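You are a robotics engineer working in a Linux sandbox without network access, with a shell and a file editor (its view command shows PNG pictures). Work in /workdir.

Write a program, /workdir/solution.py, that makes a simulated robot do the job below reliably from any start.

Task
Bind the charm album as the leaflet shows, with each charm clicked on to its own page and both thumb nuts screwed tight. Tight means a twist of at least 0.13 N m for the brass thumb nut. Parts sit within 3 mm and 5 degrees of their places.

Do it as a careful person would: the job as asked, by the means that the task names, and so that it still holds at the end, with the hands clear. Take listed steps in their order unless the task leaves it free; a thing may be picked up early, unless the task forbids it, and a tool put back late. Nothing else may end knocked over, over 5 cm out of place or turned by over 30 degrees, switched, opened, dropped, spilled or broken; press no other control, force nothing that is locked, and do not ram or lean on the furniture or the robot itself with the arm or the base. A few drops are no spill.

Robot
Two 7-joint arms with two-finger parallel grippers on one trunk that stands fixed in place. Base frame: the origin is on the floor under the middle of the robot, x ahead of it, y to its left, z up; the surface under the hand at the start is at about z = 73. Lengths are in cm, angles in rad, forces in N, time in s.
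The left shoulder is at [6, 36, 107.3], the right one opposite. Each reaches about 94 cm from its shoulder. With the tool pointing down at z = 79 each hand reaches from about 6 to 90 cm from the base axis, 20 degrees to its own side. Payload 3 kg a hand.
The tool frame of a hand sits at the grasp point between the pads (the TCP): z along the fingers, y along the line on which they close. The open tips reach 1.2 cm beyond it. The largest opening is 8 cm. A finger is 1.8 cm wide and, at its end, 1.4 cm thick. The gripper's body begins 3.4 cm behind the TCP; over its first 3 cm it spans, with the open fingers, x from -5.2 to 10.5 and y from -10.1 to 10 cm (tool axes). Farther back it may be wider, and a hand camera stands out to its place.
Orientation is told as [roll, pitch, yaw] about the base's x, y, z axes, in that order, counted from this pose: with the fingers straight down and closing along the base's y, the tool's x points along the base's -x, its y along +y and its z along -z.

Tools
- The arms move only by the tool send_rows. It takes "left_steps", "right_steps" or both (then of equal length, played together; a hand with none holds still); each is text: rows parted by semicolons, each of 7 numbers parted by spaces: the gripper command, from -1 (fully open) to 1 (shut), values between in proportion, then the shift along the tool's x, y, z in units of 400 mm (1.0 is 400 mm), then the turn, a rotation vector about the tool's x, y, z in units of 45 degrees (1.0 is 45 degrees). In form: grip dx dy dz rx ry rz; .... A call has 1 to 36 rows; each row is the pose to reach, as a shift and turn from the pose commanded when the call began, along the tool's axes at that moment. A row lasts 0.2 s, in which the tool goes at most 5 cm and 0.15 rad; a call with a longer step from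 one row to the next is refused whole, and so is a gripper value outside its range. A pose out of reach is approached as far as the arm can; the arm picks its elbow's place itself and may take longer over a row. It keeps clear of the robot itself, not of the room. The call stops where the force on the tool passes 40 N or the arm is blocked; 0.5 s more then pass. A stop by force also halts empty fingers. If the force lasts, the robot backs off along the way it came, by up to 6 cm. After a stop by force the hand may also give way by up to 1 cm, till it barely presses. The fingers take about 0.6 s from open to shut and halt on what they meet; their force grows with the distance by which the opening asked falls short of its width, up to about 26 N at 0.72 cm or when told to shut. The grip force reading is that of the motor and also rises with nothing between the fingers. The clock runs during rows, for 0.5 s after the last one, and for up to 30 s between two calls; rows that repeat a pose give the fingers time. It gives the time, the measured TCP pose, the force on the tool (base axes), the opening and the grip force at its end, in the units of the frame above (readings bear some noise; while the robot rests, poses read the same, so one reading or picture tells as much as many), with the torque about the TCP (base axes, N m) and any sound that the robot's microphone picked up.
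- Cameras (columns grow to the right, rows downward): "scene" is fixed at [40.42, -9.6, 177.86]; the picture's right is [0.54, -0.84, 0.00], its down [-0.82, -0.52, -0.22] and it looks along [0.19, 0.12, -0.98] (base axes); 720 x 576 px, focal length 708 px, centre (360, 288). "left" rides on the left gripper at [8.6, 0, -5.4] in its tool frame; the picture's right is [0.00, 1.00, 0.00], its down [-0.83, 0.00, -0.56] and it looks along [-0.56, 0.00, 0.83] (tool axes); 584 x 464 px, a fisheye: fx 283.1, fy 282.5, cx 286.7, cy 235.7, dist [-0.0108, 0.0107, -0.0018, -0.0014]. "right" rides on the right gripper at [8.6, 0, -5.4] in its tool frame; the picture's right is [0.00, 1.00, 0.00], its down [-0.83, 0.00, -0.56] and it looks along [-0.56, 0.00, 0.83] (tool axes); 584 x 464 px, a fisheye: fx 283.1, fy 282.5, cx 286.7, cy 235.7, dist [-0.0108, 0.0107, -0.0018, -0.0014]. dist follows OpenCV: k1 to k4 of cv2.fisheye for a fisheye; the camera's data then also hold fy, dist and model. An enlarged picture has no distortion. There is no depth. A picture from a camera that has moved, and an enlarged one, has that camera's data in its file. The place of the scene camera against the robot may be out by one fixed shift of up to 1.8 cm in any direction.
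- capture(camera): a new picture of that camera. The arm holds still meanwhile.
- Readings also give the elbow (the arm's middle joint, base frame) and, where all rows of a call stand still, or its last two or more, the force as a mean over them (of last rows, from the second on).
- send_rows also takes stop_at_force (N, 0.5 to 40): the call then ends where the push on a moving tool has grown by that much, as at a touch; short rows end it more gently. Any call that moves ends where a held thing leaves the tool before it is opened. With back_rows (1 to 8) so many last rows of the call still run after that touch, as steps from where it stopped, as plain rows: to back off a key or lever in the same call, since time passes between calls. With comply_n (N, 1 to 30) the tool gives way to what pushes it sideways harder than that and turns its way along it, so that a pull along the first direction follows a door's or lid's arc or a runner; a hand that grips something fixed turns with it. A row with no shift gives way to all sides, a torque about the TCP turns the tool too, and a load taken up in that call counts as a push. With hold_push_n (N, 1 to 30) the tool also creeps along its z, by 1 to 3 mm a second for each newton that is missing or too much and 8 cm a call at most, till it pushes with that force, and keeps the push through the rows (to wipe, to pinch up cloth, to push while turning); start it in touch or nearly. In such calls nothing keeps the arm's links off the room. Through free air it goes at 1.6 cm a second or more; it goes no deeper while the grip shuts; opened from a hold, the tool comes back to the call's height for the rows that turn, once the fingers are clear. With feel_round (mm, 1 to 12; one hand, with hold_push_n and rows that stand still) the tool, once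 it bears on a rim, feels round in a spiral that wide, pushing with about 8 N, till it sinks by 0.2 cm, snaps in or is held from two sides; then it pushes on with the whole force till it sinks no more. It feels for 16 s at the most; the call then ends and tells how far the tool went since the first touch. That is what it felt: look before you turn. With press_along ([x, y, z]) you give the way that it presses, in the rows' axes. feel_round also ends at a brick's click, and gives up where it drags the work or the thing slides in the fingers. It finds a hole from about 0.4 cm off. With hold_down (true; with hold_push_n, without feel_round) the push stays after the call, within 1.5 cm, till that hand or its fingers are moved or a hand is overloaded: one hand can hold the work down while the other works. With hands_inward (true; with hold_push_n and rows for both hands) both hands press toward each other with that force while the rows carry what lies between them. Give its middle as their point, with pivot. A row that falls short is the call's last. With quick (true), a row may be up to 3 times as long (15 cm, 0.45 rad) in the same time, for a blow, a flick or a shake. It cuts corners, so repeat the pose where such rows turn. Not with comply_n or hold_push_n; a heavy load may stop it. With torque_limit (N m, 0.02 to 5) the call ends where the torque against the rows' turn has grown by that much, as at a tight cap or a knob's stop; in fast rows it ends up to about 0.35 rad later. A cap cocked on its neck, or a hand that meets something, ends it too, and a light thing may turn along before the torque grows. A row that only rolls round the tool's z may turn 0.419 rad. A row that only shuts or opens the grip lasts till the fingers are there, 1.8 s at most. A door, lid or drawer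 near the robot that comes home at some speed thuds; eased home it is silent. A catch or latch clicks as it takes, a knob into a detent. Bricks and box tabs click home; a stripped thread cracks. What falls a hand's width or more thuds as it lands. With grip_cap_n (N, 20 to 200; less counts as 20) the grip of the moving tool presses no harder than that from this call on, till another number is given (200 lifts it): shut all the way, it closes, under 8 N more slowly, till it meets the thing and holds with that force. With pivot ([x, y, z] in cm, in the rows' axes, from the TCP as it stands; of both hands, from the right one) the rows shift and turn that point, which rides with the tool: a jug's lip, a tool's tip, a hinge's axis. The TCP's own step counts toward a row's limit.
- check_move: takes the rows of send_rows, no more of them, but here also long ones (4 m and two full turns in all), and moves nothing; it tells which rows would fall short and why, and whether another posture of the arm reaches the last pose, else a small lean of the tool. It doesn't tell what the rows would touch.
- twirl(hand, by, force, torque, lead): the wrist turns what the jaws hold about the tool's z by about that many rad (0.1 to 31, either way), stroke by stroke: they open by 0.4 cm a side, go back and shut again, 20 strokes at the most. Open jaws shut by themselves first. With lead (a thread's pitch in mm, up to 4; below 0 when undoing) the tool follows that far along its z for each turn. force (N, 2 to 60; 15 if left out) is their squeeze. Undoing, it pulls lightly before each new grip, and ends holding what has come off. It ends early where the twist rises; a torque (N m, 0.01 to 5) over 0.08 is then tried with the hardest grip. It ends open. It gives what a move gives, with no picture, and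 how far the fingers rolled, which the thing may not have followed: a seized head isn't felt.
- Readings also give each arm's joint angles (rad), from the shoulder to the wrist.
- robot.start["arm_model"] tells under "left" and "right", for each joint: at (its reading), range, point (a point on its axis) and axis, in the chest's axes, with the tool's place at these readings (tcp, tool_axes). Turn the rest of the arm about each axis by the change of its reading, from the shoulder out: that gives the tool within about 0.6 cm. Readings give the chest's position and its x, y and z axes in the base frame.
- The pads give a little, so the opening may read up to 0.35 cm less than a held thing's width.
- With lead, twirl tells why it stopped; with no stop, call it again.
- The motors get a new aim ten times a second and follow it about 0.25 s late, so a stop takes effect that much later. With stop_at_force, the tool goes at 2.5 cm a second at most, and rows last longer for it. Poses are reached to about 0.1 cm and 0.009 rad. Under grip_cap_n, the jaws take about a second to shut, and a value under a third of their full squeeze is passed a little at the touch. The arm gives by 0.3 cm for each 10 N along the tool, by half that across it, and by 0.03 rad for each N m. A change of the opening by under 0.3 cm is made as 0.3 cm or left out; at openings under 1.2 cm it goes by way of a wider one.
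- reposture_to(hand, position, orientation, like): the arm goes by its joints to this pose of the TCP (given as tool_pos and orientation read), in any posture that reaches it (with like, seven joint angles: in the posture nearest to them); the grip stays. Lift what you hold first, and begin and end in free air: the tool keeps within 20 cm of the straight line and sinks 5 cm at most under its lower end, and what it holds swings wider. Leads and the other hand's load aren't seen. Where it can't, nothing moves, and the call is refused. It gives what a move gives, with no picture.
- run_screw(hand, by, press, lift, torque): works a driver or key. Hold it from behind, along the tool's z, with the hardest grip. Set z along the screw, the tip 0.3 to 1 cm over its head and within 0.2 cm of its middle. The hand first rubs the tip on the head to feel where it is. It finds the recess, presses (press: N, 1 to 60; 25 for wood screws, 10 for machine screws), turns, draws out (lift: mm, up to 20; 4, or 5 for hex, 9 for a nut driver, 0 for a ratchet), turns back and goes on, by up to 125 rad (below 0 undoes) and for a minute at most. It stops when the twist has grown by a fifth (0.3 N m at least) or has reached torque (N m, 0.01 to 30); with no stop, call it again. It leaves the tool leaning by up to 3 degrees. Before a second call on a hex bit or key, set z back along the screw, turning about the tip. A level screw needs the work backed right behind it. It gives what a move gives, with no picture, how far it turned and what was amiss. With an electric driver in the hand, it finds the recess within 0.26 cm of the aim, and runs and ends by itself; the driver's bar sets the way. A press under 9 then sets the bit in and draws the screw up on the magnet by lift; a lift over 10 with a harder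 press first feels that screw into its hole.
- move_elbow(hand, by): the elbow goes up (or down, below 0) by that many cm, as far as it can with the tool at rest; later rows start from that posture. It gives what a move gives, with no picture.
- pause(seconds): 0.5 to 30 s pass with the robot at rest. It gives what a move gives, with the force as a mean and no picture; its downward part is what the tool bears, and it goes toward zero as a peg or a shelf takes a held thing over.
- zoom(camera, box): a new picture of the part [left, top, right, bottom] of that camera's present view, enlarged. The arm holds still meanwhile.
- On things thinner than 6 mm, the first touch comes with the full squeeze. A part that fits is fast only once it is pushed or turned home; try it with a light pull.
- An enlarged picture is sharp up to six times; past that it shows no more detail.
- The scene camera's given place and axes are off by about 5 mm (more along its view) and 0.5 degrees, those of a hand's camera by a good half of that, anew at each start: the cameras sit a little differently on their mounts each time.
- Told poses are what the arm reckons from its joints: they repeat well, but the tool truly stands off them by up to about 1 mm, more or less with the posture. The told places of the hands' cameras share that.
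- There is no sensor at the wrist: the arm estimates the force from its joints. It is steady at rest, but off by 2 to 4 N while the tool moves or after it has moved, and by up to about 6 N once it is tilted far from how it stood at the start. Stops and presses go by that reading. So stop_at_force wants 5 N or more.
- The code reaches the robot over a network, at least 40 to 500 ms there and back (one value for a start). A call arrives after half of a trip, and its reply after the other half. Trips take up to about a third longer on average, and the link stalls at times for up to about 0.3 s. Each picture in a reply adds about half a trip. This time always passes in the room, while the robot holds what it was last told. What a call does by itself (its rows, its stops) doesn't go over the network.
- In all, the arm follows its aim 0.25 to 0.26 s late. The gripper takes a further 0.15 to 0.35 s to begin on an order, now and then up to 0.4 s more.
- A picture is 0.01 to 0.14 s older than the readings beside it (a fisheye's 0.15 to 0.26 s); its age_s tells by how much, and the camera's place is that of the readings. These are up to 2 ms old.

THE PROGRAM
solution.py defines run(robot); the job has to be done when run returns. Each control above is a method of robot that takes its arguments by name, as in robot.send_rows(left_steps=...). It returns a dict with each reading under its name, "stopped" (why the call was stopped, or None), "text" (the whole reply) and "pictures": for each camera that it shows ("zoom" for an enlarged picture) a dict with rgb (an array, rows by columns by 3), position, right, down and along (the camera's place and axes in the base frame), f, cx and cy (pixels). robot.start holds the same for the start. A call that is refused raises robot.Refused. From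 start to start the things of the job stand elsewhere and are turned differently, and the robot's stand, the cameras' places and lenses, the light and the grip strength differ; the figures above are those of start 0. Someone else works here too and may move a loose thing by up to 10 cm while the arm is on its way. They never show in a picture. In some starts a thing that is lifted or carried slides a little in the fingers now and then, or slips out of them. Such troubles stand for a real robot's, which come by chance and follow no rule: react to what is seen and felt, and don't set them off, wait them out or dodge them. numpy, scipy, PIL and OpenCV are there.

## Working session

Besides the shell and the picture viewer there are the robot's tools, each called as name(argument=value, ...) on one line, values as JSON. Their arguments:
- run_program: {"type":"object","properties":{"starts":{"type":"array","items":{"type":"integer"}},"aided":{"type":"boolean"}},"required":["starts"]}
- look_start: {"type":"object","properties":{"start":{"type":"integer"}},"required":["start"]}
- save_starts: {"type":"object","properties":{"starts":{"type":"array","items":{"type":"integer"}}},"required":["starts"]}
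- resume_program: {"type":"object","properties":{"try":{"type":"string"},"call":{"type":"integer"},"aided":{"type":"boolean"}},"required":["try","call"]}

Start 0 reads:
time: 0.0
left_tool_pos: [65.68, 22.19, 102.07]
left_orientation: [0.0, 0.0, 0.002]
left_wrist_force: [0.0, 0.0, 0.0]
left_moment: [0.0, 0.0, 0.0]
left_finger_gap: 8.0
left_gripper_force: 0.0
left_joint angles: [0.15, 0.239, 0.084, 1.888, -0.024, 1.014, 0.244]
left_elbow: [21.2, 33.01, 136.0]
right_tool_pos: [59.24, -35.67, 105.49]
right_orientation: [0.0, 0.0, 0.0]
right_wrist_force: [0.0, 0.0, 0.0]
right_moment: [0.0, 0.0, 0.0]
right_finger_gap: 8.0
right_gripper_force: 0.0
right_joint angles: [0.016, -0.028, -0.009, 2.145, 0.0, 1.025, 0.007]
right_elbow: [13.4, -35.99, 139.1]
chest position: [-0.0, 0.01, 107.31]
chest axes: [[1.0, 0.0004, 0.0], [-0.0004, 1.0, 0.0], [0.0, 0.0, 1.0]]
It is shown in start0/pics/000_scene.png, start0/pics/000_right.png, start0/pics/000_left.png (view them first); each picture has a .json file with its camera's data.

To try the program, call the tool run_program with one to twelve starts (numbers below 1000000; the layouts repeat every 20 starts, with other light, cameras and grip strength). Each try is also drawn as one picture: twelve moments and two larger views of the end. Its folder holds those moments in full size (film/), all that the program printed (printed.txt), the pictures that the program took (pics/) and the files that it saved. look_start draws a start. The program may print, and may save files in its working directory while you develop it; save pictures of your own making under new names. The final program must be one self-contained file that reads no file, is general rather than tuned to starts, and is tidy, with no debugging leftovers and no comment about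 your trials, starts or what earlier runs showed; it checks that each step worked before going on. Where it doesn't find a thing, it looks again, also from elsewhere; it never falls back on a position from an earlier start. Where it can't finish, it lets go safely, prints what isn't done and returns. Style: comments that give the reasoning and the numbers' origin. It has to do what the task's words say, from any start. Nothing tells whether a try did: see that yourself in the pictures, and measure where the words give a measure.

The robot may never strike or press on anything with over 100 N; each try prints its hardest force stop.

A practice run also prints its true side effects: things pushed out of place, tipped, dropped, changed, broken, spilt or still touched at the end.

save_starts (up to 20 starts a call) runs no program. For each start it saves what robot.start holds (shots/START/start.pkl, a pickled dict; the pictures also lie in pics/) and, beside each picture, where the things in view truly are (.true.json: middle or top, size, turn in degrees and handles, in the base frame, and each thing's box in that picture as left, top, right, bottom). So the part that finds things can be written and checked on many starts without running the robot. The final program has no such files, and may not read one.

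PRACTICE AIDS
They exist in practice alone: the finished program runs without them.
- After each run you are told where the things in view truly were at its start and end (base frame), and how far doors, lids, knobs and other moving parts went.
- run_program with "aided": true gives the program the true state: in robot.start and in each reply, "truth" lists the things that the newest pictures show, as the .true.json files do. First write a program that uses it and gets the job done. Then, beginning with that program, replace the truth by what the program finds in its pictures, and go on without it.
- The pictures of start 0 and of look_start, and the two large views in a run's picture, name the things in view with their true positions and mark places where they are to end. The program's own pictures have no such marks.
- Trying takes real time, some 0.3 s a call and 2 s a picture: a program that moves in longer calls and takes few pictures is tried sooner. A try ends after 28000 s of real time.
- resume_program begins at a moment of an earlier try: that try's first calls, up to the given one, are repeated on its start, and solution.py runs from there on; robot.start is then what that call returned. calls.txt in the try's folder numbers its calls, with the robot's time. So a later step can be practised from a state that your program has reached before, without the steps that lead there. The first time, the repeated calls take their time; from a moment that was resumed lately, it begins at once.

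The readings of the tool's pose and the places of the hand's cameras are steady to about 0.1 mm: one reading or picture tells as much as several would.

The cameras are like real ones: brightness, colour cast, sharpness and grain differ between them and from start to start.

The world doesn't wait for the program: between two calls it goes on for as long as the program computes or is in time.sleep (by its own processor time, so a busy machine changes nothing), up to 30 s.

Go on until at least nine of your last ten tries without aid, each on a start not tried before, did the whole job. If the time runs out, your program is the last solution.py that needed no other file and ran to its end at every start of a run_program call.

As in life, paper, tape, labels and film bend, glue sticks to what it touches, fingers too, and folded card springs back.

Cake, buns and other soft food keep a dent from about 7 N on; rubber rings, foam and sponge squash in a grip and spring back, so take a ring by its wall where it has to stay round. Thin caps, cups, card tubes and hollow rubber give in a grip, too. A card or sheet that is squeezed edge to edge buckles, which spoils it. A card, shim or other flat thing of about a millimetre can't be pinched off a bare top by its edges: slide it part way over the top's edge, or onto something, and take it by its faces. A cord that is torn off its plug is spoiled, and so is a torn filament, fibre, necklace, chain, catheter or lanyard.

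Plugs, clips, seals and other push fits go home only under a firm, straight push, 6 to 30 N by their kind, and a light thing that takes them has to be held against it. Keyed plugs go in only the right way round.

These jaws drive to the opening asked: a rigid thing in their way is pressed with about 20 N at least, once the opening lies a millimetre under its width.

```bash
cd /workdir; ls -laR . | head -50; for f in start0/pics/*.json; do echo $f; cat $f; echo; done; nproc; free -g; python3 -c "import cv2, scipy, numpy; print(cv2.__version__, scipy.__version__, numpy.__version__)"
```

```text
.:
total 16
drwxr-xr-x  4 agent agent 4096 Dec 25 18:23 .
drwxr-xr-x 22 root  root  4096 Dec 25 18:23 ..
drwxr-xr-x  2 agent agent 4096 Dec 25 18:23 pics
drwxr-xr-x  3 agent agent 4096 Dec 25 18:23 start0

./pics:
total 8
drwxr-xr-x 2 agent agent 4096 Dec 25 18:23 .
drwxr-xr-x 4 agent agent 4096 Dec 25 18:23 ..

./start0:
total 12
drwxr-xr-x 3 agent agent 4096 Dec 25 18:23 .
drwxr-xr-x 4 agent agent 4096 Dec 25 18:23 ..
drwxr-xr-x 2 agent agent 4096 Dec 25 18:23 pics

./start0/pics:
total 1328
drwxr-xr-x 2 agent agent   4096 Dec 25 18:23 .
drwxr-xr-x 3 agent agent   4096 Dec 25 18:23 ..
-rw-r--r-- 1 agent agent    272 Jan  1  1970 000_left.json
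-rw-r--r-- 1 agent agent 329890 Jan  1  1970 000_left.png
-rw-r--r-- 1 agent agent    273 Jan  1  1970 000_right.json
-rw-r--r-- 1 agent agent 322382 Jan  1  1970 000_right.png
-rw-r--r-- 1 agent agent    191 Jan  1  1970 000_scene.json
-rw-r--r-- 1 agent agent 681736 Jan  1  1970 000_scene.png
start0/pics/000_left.json
{"position": [57.03, 22.18, 107.49], "right": [-0.0029, 1.0, -0.0004], "down": [0.8269, 0.0027, 0.5624], "along": [0.5624, 0.0013, -0.8269], "f": 283.1, "cx": 286.7, "cy": 235.7, "fy": 282.5, "dist": [-0.0108, 0.0107, -0.0018, -0.0014], "model": "fisheye", "age_s": 0.236}
start0/pics/000_right.json
{"position": [50.58, -35.63, 110.84], "right": [-0.0024, 1.0, -0.0009], "down": [0.8275, 0.0025, 0.5615], "along": [0.5615, 0.0006, -0.8275], "f": 283.1, "cx": 286.7, "cy": 235.7, "fy": 282.5, "dist": [-0.0108, 0.0107, -0.0018, -0.0014], "model": "fisheye", "age_s": 0.243}
start0/pics/000_scene.json
{"position": [40.42, -9.6, 177.86], "right": [0.5362, -0.8441, 0.0], "down": [-0.8234, -0.523, -0.22], "along": [0.1857, 0.118, -0.9755], "f": 707.9, "cx": 360.0, "cy": 288.0, "age_s": 0.089}
2
               total        used        free      shared  buff/cache   available
Mem:               3           0           3           0           0           3
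Swap:              0           0           0
4.12.0 1.16.1 2.3.5
```

View /workdir/start0/pics/000_scene.png

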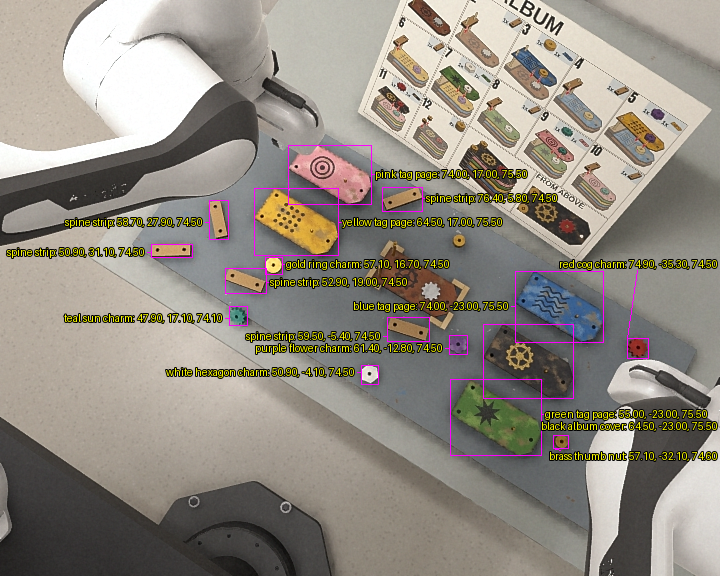

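View /workdir/start0/pics/000_right.png

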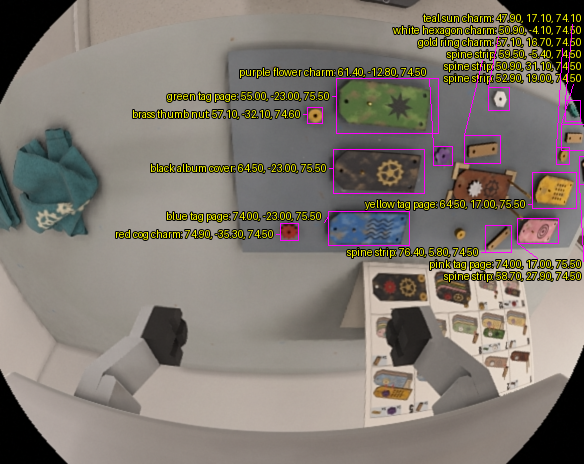

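View /workdir/start0/pics/000_left.png

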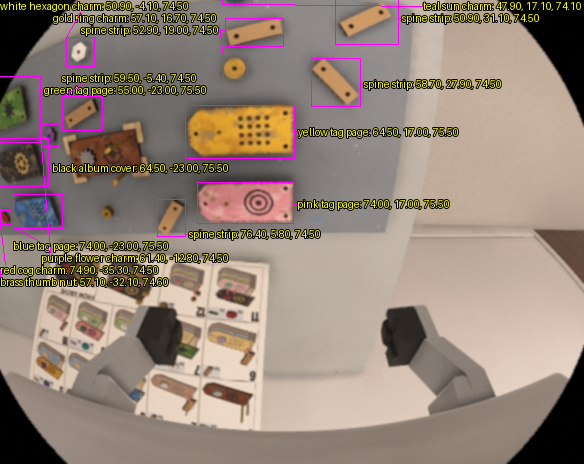

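save_starts(starts=[0,1,2,3,4,5,6,7,8,9,10,11,12,13,14,15,16,17,18,19])

```text
shots/0: start.pkl, pics/000_scene.true.json, pics/000_right.true.json, pics/000_left.true.json
shots/1: start.pkl, pics/000_scene.true.json, pics/000_right.true.json, pics/000_left.true.json
shots/2: start.pkl, pics/000_scene.true.json, pics/000_right.true.json, pics/000_left.true.json
shots/3: start.pkl, pics/000_scene.true.json, pics/000_right.true.json, pics/000_left.true.json
shots/4: start.pkl, pics/000_scene.true.json, pics/000_right.true.json, pics/000_left.true.json
shots/5: start.pkl, pics/000_scene.true.json, pics/000_right.true.json, pics/000_left.true.json
shots/6: start.pkl, pics/000_scene.true.json, pics/000_right.true.json, pics/000_left.true.json
shots/7: start.pkl, pics/000_scene.true.json, pics/000_right.true.json, pics/000_left.true.json
shots/8: start.pkl, pics/000_scene.true.json, pics/000_right.true.json, pics/000_left.true.json
shots/9: start.pkl, pics/000_scene.true.json, pics/000_right.true.json, pics/000_left.true.json
shots/10: start.pkl, pics/000_scene.true.json, pics/000_right.true.json, pics/000_left.true.json
shots/11: start.pkl, pics/000_scene.true.json, pics/000_right.true.json, pics/000_left.true.json
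shots/12: start.pkl, pics/000_scene.true.json, pics/000_right.true.json, pics/000_left.true.json
shots/13: start.pkl, pics/000_scene.true.json, pics/000_right.true.json, pics/000_left.true.json
shots/14: start.pkl, pics/000_scene.true.json, pics/000_right.true.json, pics/000_left.true.json
shots/15: start.pkl, pics/000_scene.true.json, pics/000_right.true.json, pics/000_left.true.json
shots/16: start.pkl, pics/000_scene.true.json, pics/000_right.true.json, pics/000_left.true.json
shots/17: start.pkl, pics/000_scene.true.json, pics/000_right.true.json, pics/000_left.true.json
shots/18: start.pkl, pics/000_scene.true.json, pics/000_right.true.json, pics/000_left.true.json
shots/19: start.pkl, pics/000_scene.true.json, pics/000_right.true.json, pics/000_left.true.json
```

```bash
cd /workdir; ls -la shots/0 shots/0/pics; cat shots/0/pics/000_scene.true.json; echo; python3 -c "
import pickle
s=pickle.load(open('shots/0/start.pkl','rb'))
for k,v in s.items():
    if k=='pictures':
        for c,p in v.items(): print(c,{a:(b.shape if a=='rgb' else b) for a,b in p.items()})
    else: print(k,':',v)
"
```

```text
shots/0:
total 2820
drwxr-xr-x  3 agent agent    4096 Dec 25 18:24 .
drwxr-xr-x 22 agent agent    4096 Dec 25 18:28 ..
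drwxr-xr-x  2 agent agent    4096 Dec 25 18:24 pics
-rw-r--r--  1 agent agent 2874868 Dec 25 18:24 start.pkl

shots/0/pics:
total 1312
drwxr-xr-x 2 agent agent   4096 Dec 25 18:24 .
drwxr-xr-x 3 agent agent   4096 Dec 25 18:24 ..
-rw-r--r-- 1 agent agent    272 Jan  1  1970 000_left.json
-rw-r--r-- 1 agent agent 315468 Jan  1  1970 000_left.png
-rw-r--r-- 1 agent agent   2651 Jan  1  1970 000_left.true.json
-rw-r--r-- 1 agent agent    273 Jan  1  1970 000_right.json
-rw-r--r-- 1 agent agent 309312 Jan  1  1970 000_right.png
-rw-r--r-- 1 agent agent   2676 Jan  1  1970 000_right.true.json
-rw-r--r-- 1 agent agent    191 Jan  1  1970 000_scene.json
-rw-r--r-- 1 agent agent 678414 Jan  1  1970 000_scene.png
-rw-r--r-- 1 agent agent   2678 Jan  1  1970 000_scene.true.json
{"time_s": 0.0, "things": [{"name": "spine strip", "centre": [52.9, 19.0, 74.5], "size": [1.8, 5.8, 0.8], "yaw": -168.0, "tilt": 0, "foot_top_z": [74.1, 74.9], "box": [225, 268, 266, 293]}, {"name": "blue tag page", "centre": [74.0, -23.0, 75.5], "size": [12.4, 5.8, 1.0], "yaw": -90.0, "tilt": 0, "foot_top_z": [75.0, 75.9], "box": [515, 271, 603, 342]}, {"name": "spine strip", "centre": [50.9, 31.1, 74.5], "size": [1.8, 5.8, 0.8], "yaw": 33.0, "tilt": 0, "foot_top_z": [74.1, 74.9], "box": [151, 244, 192, 257]}, {"name": "yellow tag page", "centre": [64.5, 17.0, 75.5], "size": [12.4, 5.8, 1.0], "yaw": -90.0, "tilt": 0, "foot_top_z": [75.0, 75.9], "box": [254, 188, 338, 255]}, {"name": "spine strip", "centre": [76.4, 5.8, 74.5], "size": [1.8, 5.8, 0.8], "yaw": 52.0, "tilt": 0, "foot_top_z": [74.1, 74.9], "box": [382, 187, 422, 211]}, {"name": "green tag page", "centre": [55.0, -23.0, 75.5], "size": [12.4, 5.8, 1.0], "yaw": -90.0, "tilt": 0, "foot_top_z": [75.0, 75.9], "box": [450, 379, 541, 455]}, {"name": "spine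 strip", "centre": [59.5, -5.4, 74.5], "size": [1.8, 5.8, 0.8], "yaw": -166.0, "tilt": 0, "foot_top_z": [74.1, 74.9], "box": [387, 317, 429, 341]}, {"name": "pink tag page", "centre": [74.0, 17.0, 75.5], "size": [12.4, 5.8, 1.0], "yaw": -90.0, "tilt": 0, "foot_top_z": [75.0, 75.9], "box": [288, 145, 371, 204]}, {"name": "spine strip", "centre": [58.7, 27.9, 74.5], "size": [1.8, 5.8, 0.8], "yaw": 136.0, "tilt": 0, "foot_top_z": [74.1, 74.9], "box": [209, 200, 228, 239]}, {"name": "black album cover", "centre": [64.5, -23.0, 75.5], "size": [12.4, 5.8, 1.0], "yaw": -90.0, "tilt": 0, "foot_top_z": [75.0, 76.0], "box": [483, 324, 573, 398]}, {"name": "gold ring charm", "centre": [57.1, 16.7, 74.5], "size": [2.2, 2.1, 0.8], "yaw": 103.0, "tilt": 0, "foot_top_z": [74.1, 74.9], "box": [265, 257, 282, 274]}, {"name": "purple flower charm", "centre": [61.4, -12.8, 74.5], "size": [2.5, 2.4, 0.8], "yaw": -148.0, "tilt": 0, "foot_top_z": [74.1, 74.9], "box": [449, 335, 467, 354]}, {"name": "white hexagon charm", "centre": [50.9, -4.1, 74.5], "size": [2.5, 2.2, 0.8], "yaw": -80.0, "tilt": 0, "foot_top_z": [74.1, 74.9], "box": [361, 365, 378, 384]}, {"name": "teal sun charm", "centre": [47.9, 17.1, 74.1], "size": [2.6, 2.5, 0.8], "yaw": 118.0, "tilt": 41, "foot_top_z": [72.7, 75.6], "box": [229, 306, 247, 325]}, {"name": "red cog charm", "centre": [74.9, -35.3, 74.5], "size": [2.6, 2.5, 0.8], "yaw": -156.0, "tilt": 0, "foot_top_z": [74.1, 74.9], "box": [627, 338, 648, 358]}, {"name": "brass thumb nut", "centre": [57.1, -32.1, 74.6], "size": [1.8, 1.7, 1.1], "yaw": 120.0, "tilt": 0, "foot_top_z": [74.1, 75.2], "box": [553, 435, 568, 448]}]}
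stopped : None
text : time: 0.0
left_tool_pos: [65.68, 22.19, 102.07]
left_orientation: [0.0, 0.0, 0.002]
left_wrist_force: [0.0, 0.0, 0.0]
left_moment: [0.0, 0.0, 0.0]
left_finger_gap: 8.0
left_gripper_force: 0.0
left_joint angles: [0.15, 0.239, 0.084, 1.888, -0.024, 1.014, 0.244]
left_elbow: [21.2, 33.01, 136.0]
right_tool_pos: [59.24, -35.67, 105.49]
right_orientation: [0.0, 0.0, 0.0]
right_wrist_force: [0.0, 0.0, 0.0]
right_moment: [0.0, 0.0, 0.0]
right_finger_gap: 8.0
right_gripper_force: 0.0
right_joint angles: [0.016, -0.028, -0.009, 2.145, 0.0, 1.025, 0.007]
right_elbow: [13.4, -35.99, 139.1]
chest position: [-0.0, 0.01, 107.31]
chest axes: [[1.0, 0.0004, 0.0], [-0.0004, 1.0, 0.0], [0.0, 0.0, 1.0]]
time : 0.0
left_tool_pos : [65.68, 22.19, 102.07]
left_orientation : [0.0, 0.0, 0.002]
left_wrist_force : [0.0, 0.0, 0.0]
left_moment : [0.0, 0.0, 0.0]
left_finger_gap : 8.0
left_gripper_force : 0.0
left_joint angles : [0.15, 0.239, 0.084, 1.888, -0.024, 1.014, 0.244]
left_elbow : [21.2, 33.01, 136.0]
right_tool_pos : [59.24, -35.67, 105.49]
right_orientation : [0.0, 0.0, 0.0]
right_wrist_force : [0.0, 0.0, 0.0]
right_moment : [0.0, 0.0, 0.0]
right_finger_gap : 8.0
right_gripper_force : 0.0
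right_joint angles : [0.016, -0.028, -0.009, 2.145, 0.0, 1.025, 0.007]
right_elbow : [13.4, -35.99, 139.1]
chest position : [-0.0, 0.01, 107.31]
chest axes : [[1.0, 0.0004, 0.0], [-0.0004, 1.0, 0.0], [0.0, 0.0, 1.0]]
scene {'position': array([ 40.42,  -9.6 , 177.86]), 'right': array([ 0.5362, -0.8441,  0.    ]), 'down': array([-0.8234, -0.523 , -0.22  ]), 'along': array([ 0.1857,  0.118 , -0.9755]), 'f': 707.9, 'cx': 360.0, 'cy': 288.0, 'age_s': 0.089, 'rgb': (576, 720, 3)}
right {'position': array([ 50.58, -35.63, 110.84]), 'right': array([-2.4e-03,  1.0e+00, -9.0e-04]), 'down': array([0.8275, 0.0025, 0.5615]), 'along': array([ 5.615e-01,  6.000e-04, -8.275e-01]), 'f': 283.1, 'cx': 286.7, 'cy': 235.7, 'fy': 282.5, 'dist': array([-0.0108,  0.0107, -0.0018, -0.0014]), 'model': 'fisheye', 'age_s': 0.243, 'rgb': (464, 584, 3)}
left {'position': array([ 57.03,  22.18, 107.49]), 'right': array([-2.9e-03,  1.0e+00, -4.0e-04]), 'down': array([0.8269, 0.0027, 0.5624]), 'along': array([ 0.5624,  0.0013, -0.8269]), 'f': 283.1, 'cx': 286.7, 'cy': 235.7, 'fy': 282.5, 'dist': array([-0.0108,  0.0107, -0.0018, -0.0014]), 'model': 'fisheye', 'age_s': 0.236, 'rgb': (464, 584, 3)}
arm_model : {'left': {'at': [0.14975, 0.23998, 0.0836, 1.88792, -0.02391, 1.01404, 0.2447], 'range': [[-2.86234, 2.86234], [-1.72788, 1.72788], [-2.86234, 2.86234], [0.10472, 3.03687], [-2.86234, 2.86234], [-0.57596, 3.12414], [-3.64774, 2.07694]], 'point': [[6.0, 36.0, 0.0], [6.0, 36.0, 0.0], [13.43, 34.88, 30.69], [21.22, 33.01, 28.74], [57.14, 24.29, 15.47], [57.14, 24.29, 15.47], [65.69, 22.17, 4.78]], 'axis': [[0.0, 0.0, -1.0], [0.1492, 0.9888, 0.0], [-0.235, 0.0355, -0.9714], [0.2289, 0.9733, -0.0198], [-0.8242, 0.2046, 0.528], [0.2412, 0.9705, 0.0004], [-0.0006, -0.0003, 1.0]], 'slides': [False, False, False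, False, False, False, False], 'tcp': [65.69, 22.17, -5.22], 'tool_axes': [[-1.0, -0.0011, -0.0006], [-0.0011, 1.0, 0.0003], [0.0006, 0.0003, -1.0]]}, 'right': {'at': [0.01571, -0.02827, -0.00942, 2.14553, -0.00052, 1.02521, 0.00628], 'range': [[-2.86234, 2.86234], [-1.72788, 1.72788], [-2.86234, 2.86234], [0.10472, 3.03687], [-2.86234, 2.86234], [-0.57596, 3.12414], [-3.64774, 2.07694]], 'point': [[6.0, -36.0, 0.0], [6.0, -36.0, 0.0], [5.11, -36.01, 31.59], [13.35, -35.96, 31.82], [50.45, -35.72, 18.91], [50.45, -35.72, 18.91], [59.24, -35.67, 8.21]], 'axis': [[0.0, 0.0, 1.0], [-0.0157, 0.9999, 0.0], [-0.0283, -0.0004, 0.9996], [-0.0063, 1.0, 0.0003], [0.8543, 0.0056, -0.5197], [-0.0066, 1.0, -0.0002], [-0.0008, -0.0002, -1.0]], 'slides': [False, False, False, False, False, False, False], 'tcp': [59.23, -35.67, -1.79], 'tool_axes': [[-1.0, -0.0004, 0.0008], [-0.0004, 1.0, -0.0002], [-0.0008, -0.0002, -1.0]]}}
```

```bash
cd /workdir; mkdir -p v; python3 -c "
import cv2, numpy as np
for g in range(5):
    ims=[cv2.imread(f'shots/{i}/pics/000_scene.png') for i in range(g*4,g*4+4)]
    cv2.imwrite(f'v/m{g}.png',np.vstack([np.hstack(ims[:2]),np.hstack(ims[2:])]))
"
```

```text
(no output)
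```

View /workdir/v/m0.png

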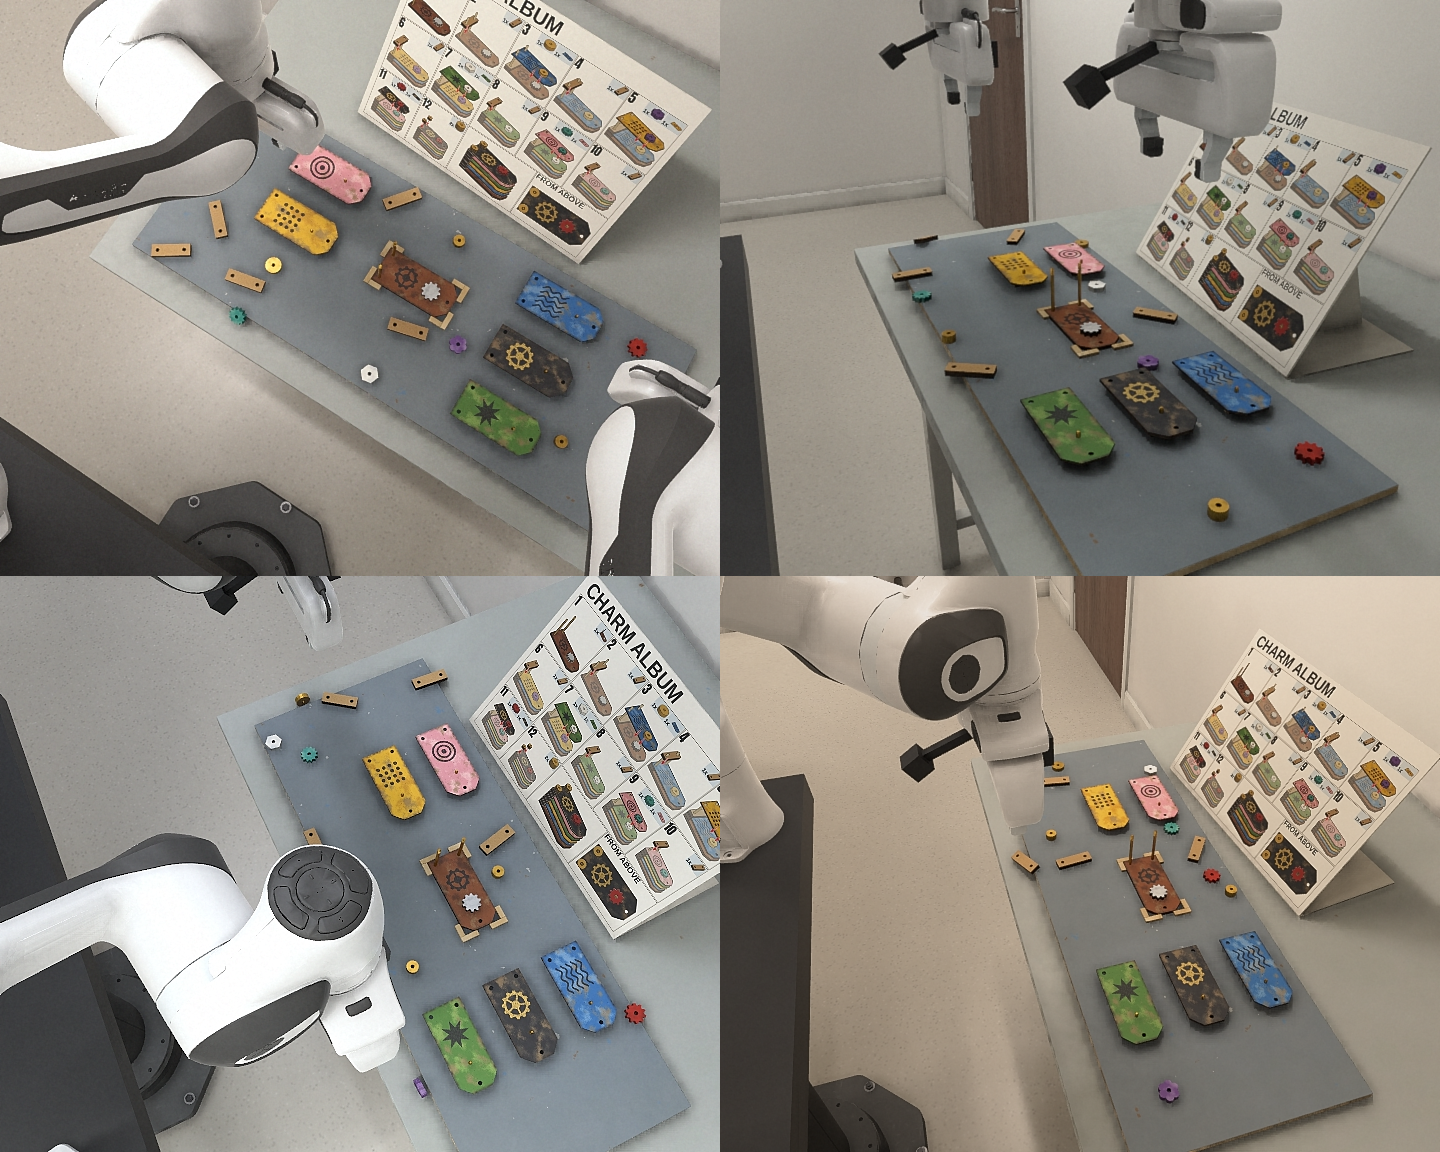

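View /workdir/v/m1.png

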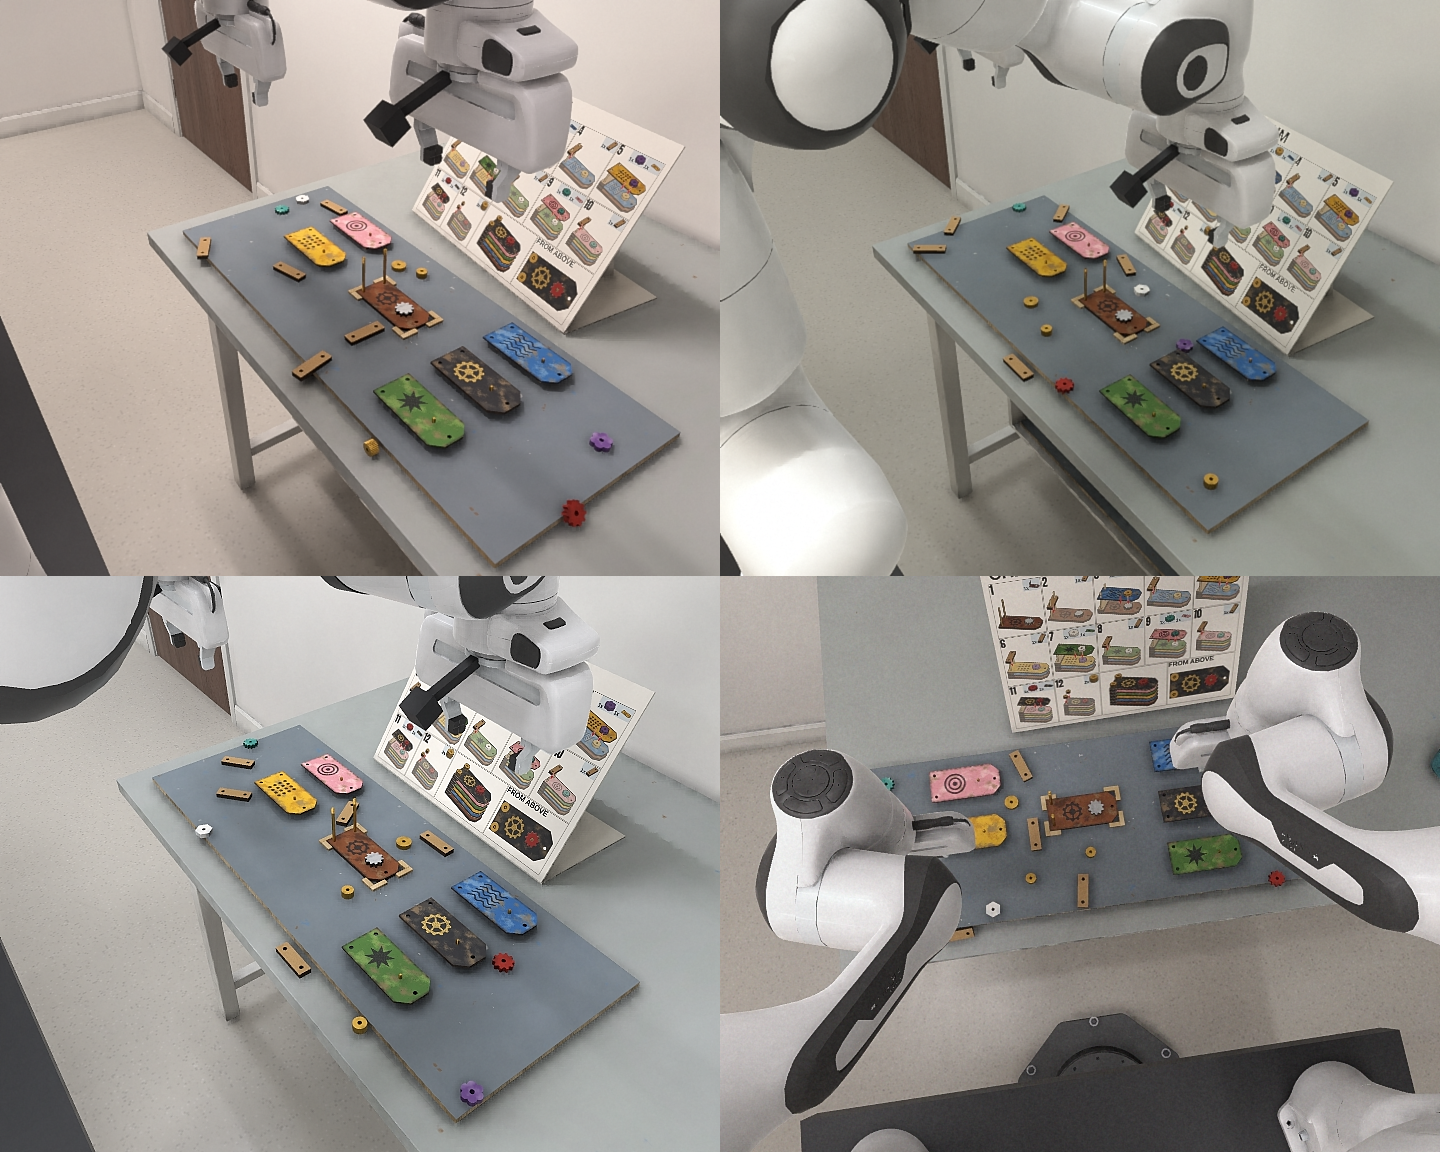

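```bash
cd /workdir; python3 -c "
import json
for i in range(20):
    th={}
    for c in ['scene','left','right']:
        for t in json.load(open(f'shots/{i}/pics/000_{c}.true.json'))['things']:
            th[(t['name'],tuple(t['centre']))]=t
    print('--',i,len(th))
    print('; '.join(f\"{t['name'].replace(' tag page','P').replace(' charm','C').replace('spine strip','S').replace('brass thumb nut','N')} {t['centre'][0]},{t['centre'][1]},{t['centre'][2]} {int(t['yaw'])}\"+(f' T{t[\"tilt\"]}' if t['tilt'] else '') for k,t in sorted(th.items())))
" | head -24
```

```text
-- 0 16
black album cover 64.5,-23.0,75.5 -90; blueP 74.0,-23.0,75.5 -90; N 57.1,-32.1,74.6 120; gold ringC 57.1,16.7,74.5 103; greenP 55.0,-23.0,75.5 -90; pinkP 74.0,17.0,75.5 -90; purple flowerC 61.4,-12.8,74.5 -148; red cogC 74.9,-35.3,74.5 -156; S 50.9,31.1,74.5 33; S 52.9,19.0,74.5 -168; S 58.7,27.9,74.5 136; S 59.5,-5.4,74.5 -166; S 76.4,5.8,74.5 52; teal sunC 47.9,17.1,74.1 118 T41; white hexagonC 50.9,-4.1,74.5 -80; yellowP 64.5,17.0,75.5 -90
-- 1 16
black album cover 54.5,-28.0,75.5 -90; blueP 64.0,-28.0,75.5 -90; N 52.0,-44.2,74.6 168; gold ringC 68.4,18.8,74.5 -118; greenP 45.0,-28.0,75.5 -90; pinkP 64.0,12.0,75.5 -90; purple flowerC 59.0,-19.9,74.5 169; red cogC 64.7,-41.3,74.5 -129; S 39.4,-12.6,74.5 -121; S 39.5,18.1,74.5 -89; S 45.2,32.8,74.3 143 T18; S 59.5,26.7,74.5 145; S 66.1,-9.5,74.5 -137; teal sunC 39.0,9.8,74.5 -89; white hexagonC 63.1,2.3,74.5 -73; yellowP 54.5,12.0,75.5 -90
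-- 2 16
black album cover 69.5,-38.0,75.5 -90; blueP 79.0,-38.0,75.5 -90; N 58.9,-25.2,74.6 14; gold ringC 62.6,23.1,74.1 179 T90; greenP 60.0,-38.0,75.5 -90; pinkP 79.0,2.0,75.5 -90; purple flowerC 52.5,-40.4,74.2 93 T90; red cogC 84.2,-44.3,74.5 -127; S 54.0,-2.2,74.5 179; S 54.2,-11.1,74.5 -148; S 68.1,20.0,74.5 -126; S 79.5,-13.0,74.5 -77; S 83.4,17.3,74.5 86; teal sunC 59.4,12.8,74.5 83; white hexagonC 55.1,17.3,74.5 171; yellowP 69.5,2.0,75.5 -90
-- 3 16
black album cover 69.5,-18.0,75.5 -90; blueP 79.0,-18.0,75.5 -90; N 58.2,17.8,74.6 -32; gold ringC 64.6,37.2,74.5 -34; greenP 60.0,-18.0,75.5 -90; pinkP 79.0,22.0,75.5 -90; purple flowerC 60.4,-30.9,74.5 -44; red cogC 81.0,1.1,74.5 80; S 52.5,13.1,74.1 26 T22; S 54.1,36.9,74.5 -142; S 60.3,10.8,74.5 95; S 62.6,32.6,74.5 -99; S 81.2,7.6,74.5 -36; teal sunC 79.1,13.7,74.5 -110; white hexagonC 81.7,30.9,74.5 130; yellowP 69.5,22.0,75.5 -90
-- 4 16
black album cover 64.5,-33.0,75.5 -90; blueP 74.0,-33.0,75.5 -90; N 47.2,-33.4,73.9 -91 T90; gold ringC 73.0,-4.9,74.5 87; greenP 55.0,-33.0,75.5 -90; pinkP 74.0,7.0,75.5 -90; purple flowerC 69.8,-48.7,74.5 21; red cogC 59.7,-53.4,74.2 65 T48; S 48.6,-17.6,74.5 -78; S 49.0,18.5,74.5 -30; S 57.4,3.9,74.5 15; S 58.4,-16.0,74.5 90; S 75.0,17.8,74.5 9; teal sunC 66.6,22.7,74.5 138; white hexagonC 71.8,24.0,74.5 9; yellowP 64.5,7.0,75.5 -90
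-- 5 16
black album cover 64.5,-23.0,75.5 -90; blueP 74.0,-23.0,75.5 -90; N 54.2,-0.5,74.6 -78; gold ringC 56.5,7.4,74.5 -10; greenP 55.0,-23.0,75.5 -90; pinkP 74.0,17.0,75.5 -90; purple flowerC 69.4,-16.1,74.5 -169; red cogC 49.2,-12.4,74.5 -76; S 46.5,-4.0,73.4 -180 T180; S 50.6,31.9,74.5 53; S 58.0,36.7,74.5 135; S 76.2,6.5,74.5 159; S 77.5,28.2,74.5 129; teal sunC 72.1,35.0,74.5 -95; white hexagonC 73.5,-1.0,74.5 -51; yellowP 64.5,17.0,75.5 -90
-- 6 16
black album cover 64.5,-18.0,75.5 -90; blueP 74.0,-18.0,75.5 -90; N 59.0,-3.4,74.6 -5; gold ringC 72.5,0.6,74.5 96; greenP 55.0,-18.0,75.5 -90; pinkP 74.0,22.0,75.5 -90; purple flowerC 51.7,-36.9,74.5 -12; red cogC 67.6,-25.8,74.5 54; S 46.6,-8.5,73.4 1 T180; S 57.5,27.9,74.5 -140; S 62.8,36.4,74.5 38; S 69.9,12.0,74.5 123; S 76.5,-2.5,74.5 -178; teal sunC 67.9,40.9,74.5 96; white hexagonC 48.9,21.9,74.5 -141; yellowP 64.5,22.0,75.5 -90
-- 7 16
black album cover 59.5,-23.0,75.5 -90; blueP 69.0,-23.0,75.5 -90; N 53.2,-3.3,74.6 110; gold ringC 64.3,9.3,74.5 65; greenP 50.0,-23.0,75.5 -90; pinkP 69.0,17.0,75.5 -90; purple flowerC 73.2,-30.9,74.5 80; red cogC 44.0,-34.5,74.5 83; S 42.4,21.5,73.9 3 T39; S 46.7,-1.0,74.5 81; S 57.9,6.0,74.5 90; S 64.8,28.9,74.5 -47; S 70.9,6.8,74.5 -70; teal sunC 70.9,31.1,74.5 -123; white hexagonC 45.7,14.7,74.5 173; yellowP 59.5,17.0,75.5 -90
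-- 8 16
black album cover 59.5,-28.0,75.5 -90; blueP 69.0,-28.0,75.5 -90; N 45.2,13.8,74.6 133; gold ringC 52.3,31.1,74.5 170; greenP 50.0,-28.0,75.5 -90; pinkP 69.0,12.0,75.5 -90; purple flowerC 71.2,-11.7,74.5 68; red cogC 71.1,-7.4,74.5 92; S 46.7,2.6,74.5 96; S 46.7,31.2,74.5 -112; S 52.6,-16.7,74.5 172; S 60.1,30.5,74.5 64; S 66.2,23.2,74.5 122; teal sunC 49.3,17.1,74.5 162; white hexagonC 47.0,23.2,74.5 127; yellowP 59.5,12.0,75.5 -90
-- 9 16
black album cover 64.5,-23.0,75.5 -90; blueP 74.0,-23.0,75.5 -90; N 54.1,-13.0,74.6 -168; gold ringC 77.8,6.6,74.5 -62; greenP 55.0,-23.0,75.5 -90; pinkP 74.0,17.0,75.5 -90; purple flowerC 69.7,-32.1,74.5 -133; red cogC 48.6,-35.1,74.5 -127; S 47.6,15.6,73.9 -2 T42; S 54.2,33.6,74.5 74; S 58.1,0.7,74.5 -110; S 61.4,28.5,74.5 -84; S 74.9,30.9,74.5 169; teal sunC 69.8,33.5,74.5 125; white hexagonC 78.4,24.2,74.5 -113; yellowP 64.5,17.0,75.5 -90
-- 10 16
black album cover 64.5,-18.0,75.5 -90; blueP 74.0,-18.0,75.5 -90; N 49.4,-5.3,74.6 -158; gold ringC 76.2,9.4,74.5 -112; greenP 55.0,-18.0,75.5 -90; pinkP 74.0,22.0,75.5 -90; purple flowerC 70.7,-26.4,74.5 -170; red cogC 59.0,-35.4,74.5 -97; S 49.9,5.4,74.5 180; S 51.3,27.3,74.5 -91; S 59.4,8.3,74.5 15; S 70.5,33.1,74.5 -70; S 76.9,-4.0,74.5 -16; teal sunC 76.9,41.5,74.5 -1; white hexagonC 76.7,34.5,74.5 -60; yellowP 64.5,22.0,75.5 -90
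-- 11 16
black album cover 64.5,-18.0,75.5 -90; blueP 74.0,-18.0,75.5 -90; N 49.1,-20.0,74.6 -124; gold ringC 70.5,28.5,74.5 30; greenP 55.0,-18.0,75.5 -90; pinkP 74.0,22.0,75.5 -90; purple flowerC 49.8,-10.2,74.5 55; red cogC 70.3,-33.5,74.5 64; S 56.2,0.8,74.5 27; S 56.5,40.8,74.5 -8; S 60.4,12.7,74.5 -108; S 75.1,10.4,74.5 66; S 75.8,41.3,74.5 33; teal sunC 48.0,22.0,74.2 -155 T47; white hexagonC 54.0,31.5,74.5 61; yellowP 64.5,22.0,75.5 -90Exception ignored on flushing sys.stdout:
BrokenPipeError: [Errno 32] Broken pipe
```

```bash
cd /workdir; python3 -c "
import json,pickle
for i in range(20):
    th={}
    for c in ['scene','left','right']:
        for t in json.load(open(f'shots/{i}/pics/000_{c}.true.json'))['things']:
            th[(t['name'],tuple(t['centre']))]=t
    blk=[t for t in th.values() if t['name'].startswith('black')][0]
    bx,by=blk['centre'][0],blk['centre'][1]+20
    s=pickle.load(open(f'shots/{i}/start.pkl','rb'))
    print('--',i,len(th),'board',bx,by,blk['yaw'],blk['centre'][2],s['chest position'],s['left_tool_pos'],s['right_tool_pos'], s['pictures']['scene']['position'], s['pictures']['scene']['f'])
    print('    ','; '.join(f\"{t['name']} {t['centre'][0]-bx:.1f},{t['centre'][1]-by:.1f},{t['centre'][2]} y{int(t['yaw'])} T{t['tilt']}\" for k,t in sorted(th.items()) if t['tilt'] or t['centre'][2]<74.45))
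"
```

```text
-- 0 16 board 64.5 -3.0 -90.0 75.5 [-0.0, 0.01, 107.31] [65.68, 22.19, 102.07] [59.24, -35.67, 105.49] [ 40.42  -9.6  177.86] 707.9
     teal sun charm -16.6,20.1,74.1 y118 T41
-- 1 16 board 54.5 -8.0 -90.0 75.5 [-0.01, -0.01, 107.31] [49.49, 18.95, 99.69] [55.9, -28.62, 102.05] [ 21.33 -82.07 119.08] 707.4
     spine strip -9.3,40.8,74.3 y143 T18
-- 2 16 board 69.5 -18.0 -90.0 75.5 [0.02, -0.0, 107.3] [62.01, 16.91, 102.98] [46.93, -27.59, 102.71] [ 43.08 -42.21 175.34] 712.3
     gold ring charm -6.9,41.1,74.1 y179 T90; purple flower charm -17.0,-22.4,74.2 y93 T90
-- 3 16 board 69.5 2.0 -90.0 75.5 [0.02, -0.01, 107.3] [41.11, 36.83, 102.08] [48.33, -4.01, 102.26] [ 40.17 -59.75 147.28] 617.2
     spine strip -17.0,11.1,74.1 y26 T22
-- 4 16 board 64.5 -13.0 -90.0 75.5 [0.03, 0.01, 107.3] [56.15, 11.26, 103.1] [56.86, -34.34, 107.89] [ 14.22 -77.7  136.93] 677.5
     brass thumb nut -17.3,-20.4,73.9 y-91 T90; red cog charm -4.8,-40.4,74.2 y65 T48
-- 5 16 board 64.5 -3.0 -90.0 75.5 [-0.0, 0.01, 107.32] [61.07, 26.03, 107.6] [56.83, -26.72, 107.05] [ -0.55 -82.48 154.26] 791.3
     spine strip -18.0,-1.0,73.4 y-180 T180
-- 6 16 board 64.5 2.0 -90.0 75.5 [-0.0, 0.01, 107.31] [55.26, 29.84, 100.37] [65.63, -19.74, 104.97] [ 19.52 -61.74 142.02] 676.3
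     spine strip -17.9,-10.5,73.4 y1 T180
-- 7 16 board 59.5 -3.0 -90.0 75.5 [0.01, -0.0, 107.31] [50.81, 22.35, 99.17] [57.5, -23.94, 99.73] [ 29.51   1.18 176.29] 599.2
     spine strip -17.1,24.5,73.9 y3 T39
-- 8 16 board 59.5 -8.0 -90.0 75.5 [0.01, -0.0, 107.3] [50.1, 27.46, 102.26] [59.44, -14.95, 101.61] [   9.44 -110.16  129.92] 791.3
     
-- 9 16 board 64.5 -3.0 -90.0 75.5 [0.02, 0.02, 107.31] [53.44, 33.41, 100.35] [54.29, -14.13, 100.97] [ 24.87 -17.51 208.39] 791.3
     spine strip -16.9,18.6,73.9 y-2 T42
-- 10 16 board 64.5 2.0 -90.0 75.5 [-0.01, -0.0, 107.32] [54.94, 28.26, 102.72] [68.27, -13.08, 108.16] [ 26.61 -69.54 127.08] 680.6
     
-- 11 16 board 64.5 2.0 -90.0 75.5 [-0.0, -0.01, 107.3] [58.37, 35.31, 104.86] [65.14, -14.31, 106.11] [ 33.8  -67.12 140.31] 674.1
     teal sun charm -16.5,20.0,74.2 y-155 T47
-- 12 16 board 54.5 -13.0 -90.0 75.5 [-0.01, 0.01, 107.29] [47.88, 7.83, 100.36] [50.01, -37.61, 100.33] [ 29.75  76.81 114.14] 791.3
     spine strip -9.4,41.1,73.4 y-91 T0
-- 13 16 board 59.5 -18.0 -90.0 75.5 [-0.0, 0.0, 107.3] [63.15, 16.92, 101.42] [47.69, -30.63, 107.53] [  2.84 -69.36 138.97] 622.5
     brass thumb nut -18.2,12.4,73.5 y-90 T180; spine strip -16.4,-0.6,74.4 y55 T20; spine strip 15.7,32.4,74.2 y-20 T29; white hexagon charm -17.1,32.4,74.1 y-88 T90
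-- 14 16 board 64.5 -8.0 -90.0 75.5 [0.0, 0.0, 107.29] [50.17, 24.37, 101.5] [63.88, -22.86, 106.05] [ 30.87 -83.21 137.16] 702.9
     spine strip -16.5,-13.4,74.3 y151 T27; spine strip -9.1,40.9,74.2 y-126 T20; spine strip 7.6,40.7,74.2 y-60 T24
-- 15 16 board 54.5 -18.0 -90.0 75.5 [-0.0, 0.0, 107.3] [51.34, 10.72, 99.48] [42.83, -32.7, 103.64] [ 22.35 -93.64 116.74] 773.6
     spine strip -17.1,19.4,74.2 y82 T16; spine strip -16.8,-4.1,74.2 y44 T19; teal sun charm 7.9,41.0,74.0 y-20 T30
-- 16 16 board 64.5 -8.0 -90.0 75.5 [-0.0, -0.0, 107.3] [57.32, 27.16, 100.5] [51.84, -17.51, 107.64] [ 39.15 -86.6  108.39] 757.1
     spine strip -16.5,18.1,74.3 y49 T21
-- 17 16 board 59.5 -8.0 -90.0 75.5 [0.01, -0.0, 107.33] [50.78, 22.77, 99.39] [52.21, -15.12, 105.97] [ 14.36 -75.77 135.08] 643.5
     spine strip -16.7,29.9,74.3 y-77 T18
-- 18 16 board 54.5 2.0 -90.0 75.5 [-0.0, 0.0, 107.31] [49.14, 37.85, 105.01] [55.52, -9.8, 105.05] [ 24.01 -54.72 144.99] 670.1
     
-- 19 16 board 64.5 2.0 -90.0 75.5 [-0.0, -0.01, 107.31] [43.88, 29.09, 100.23] [52.59, -16.2, 108.17] [ -4.66 -75.79 153.88] 791.3
     spine strip -17.0,8.3,74.2 y132 T18
```

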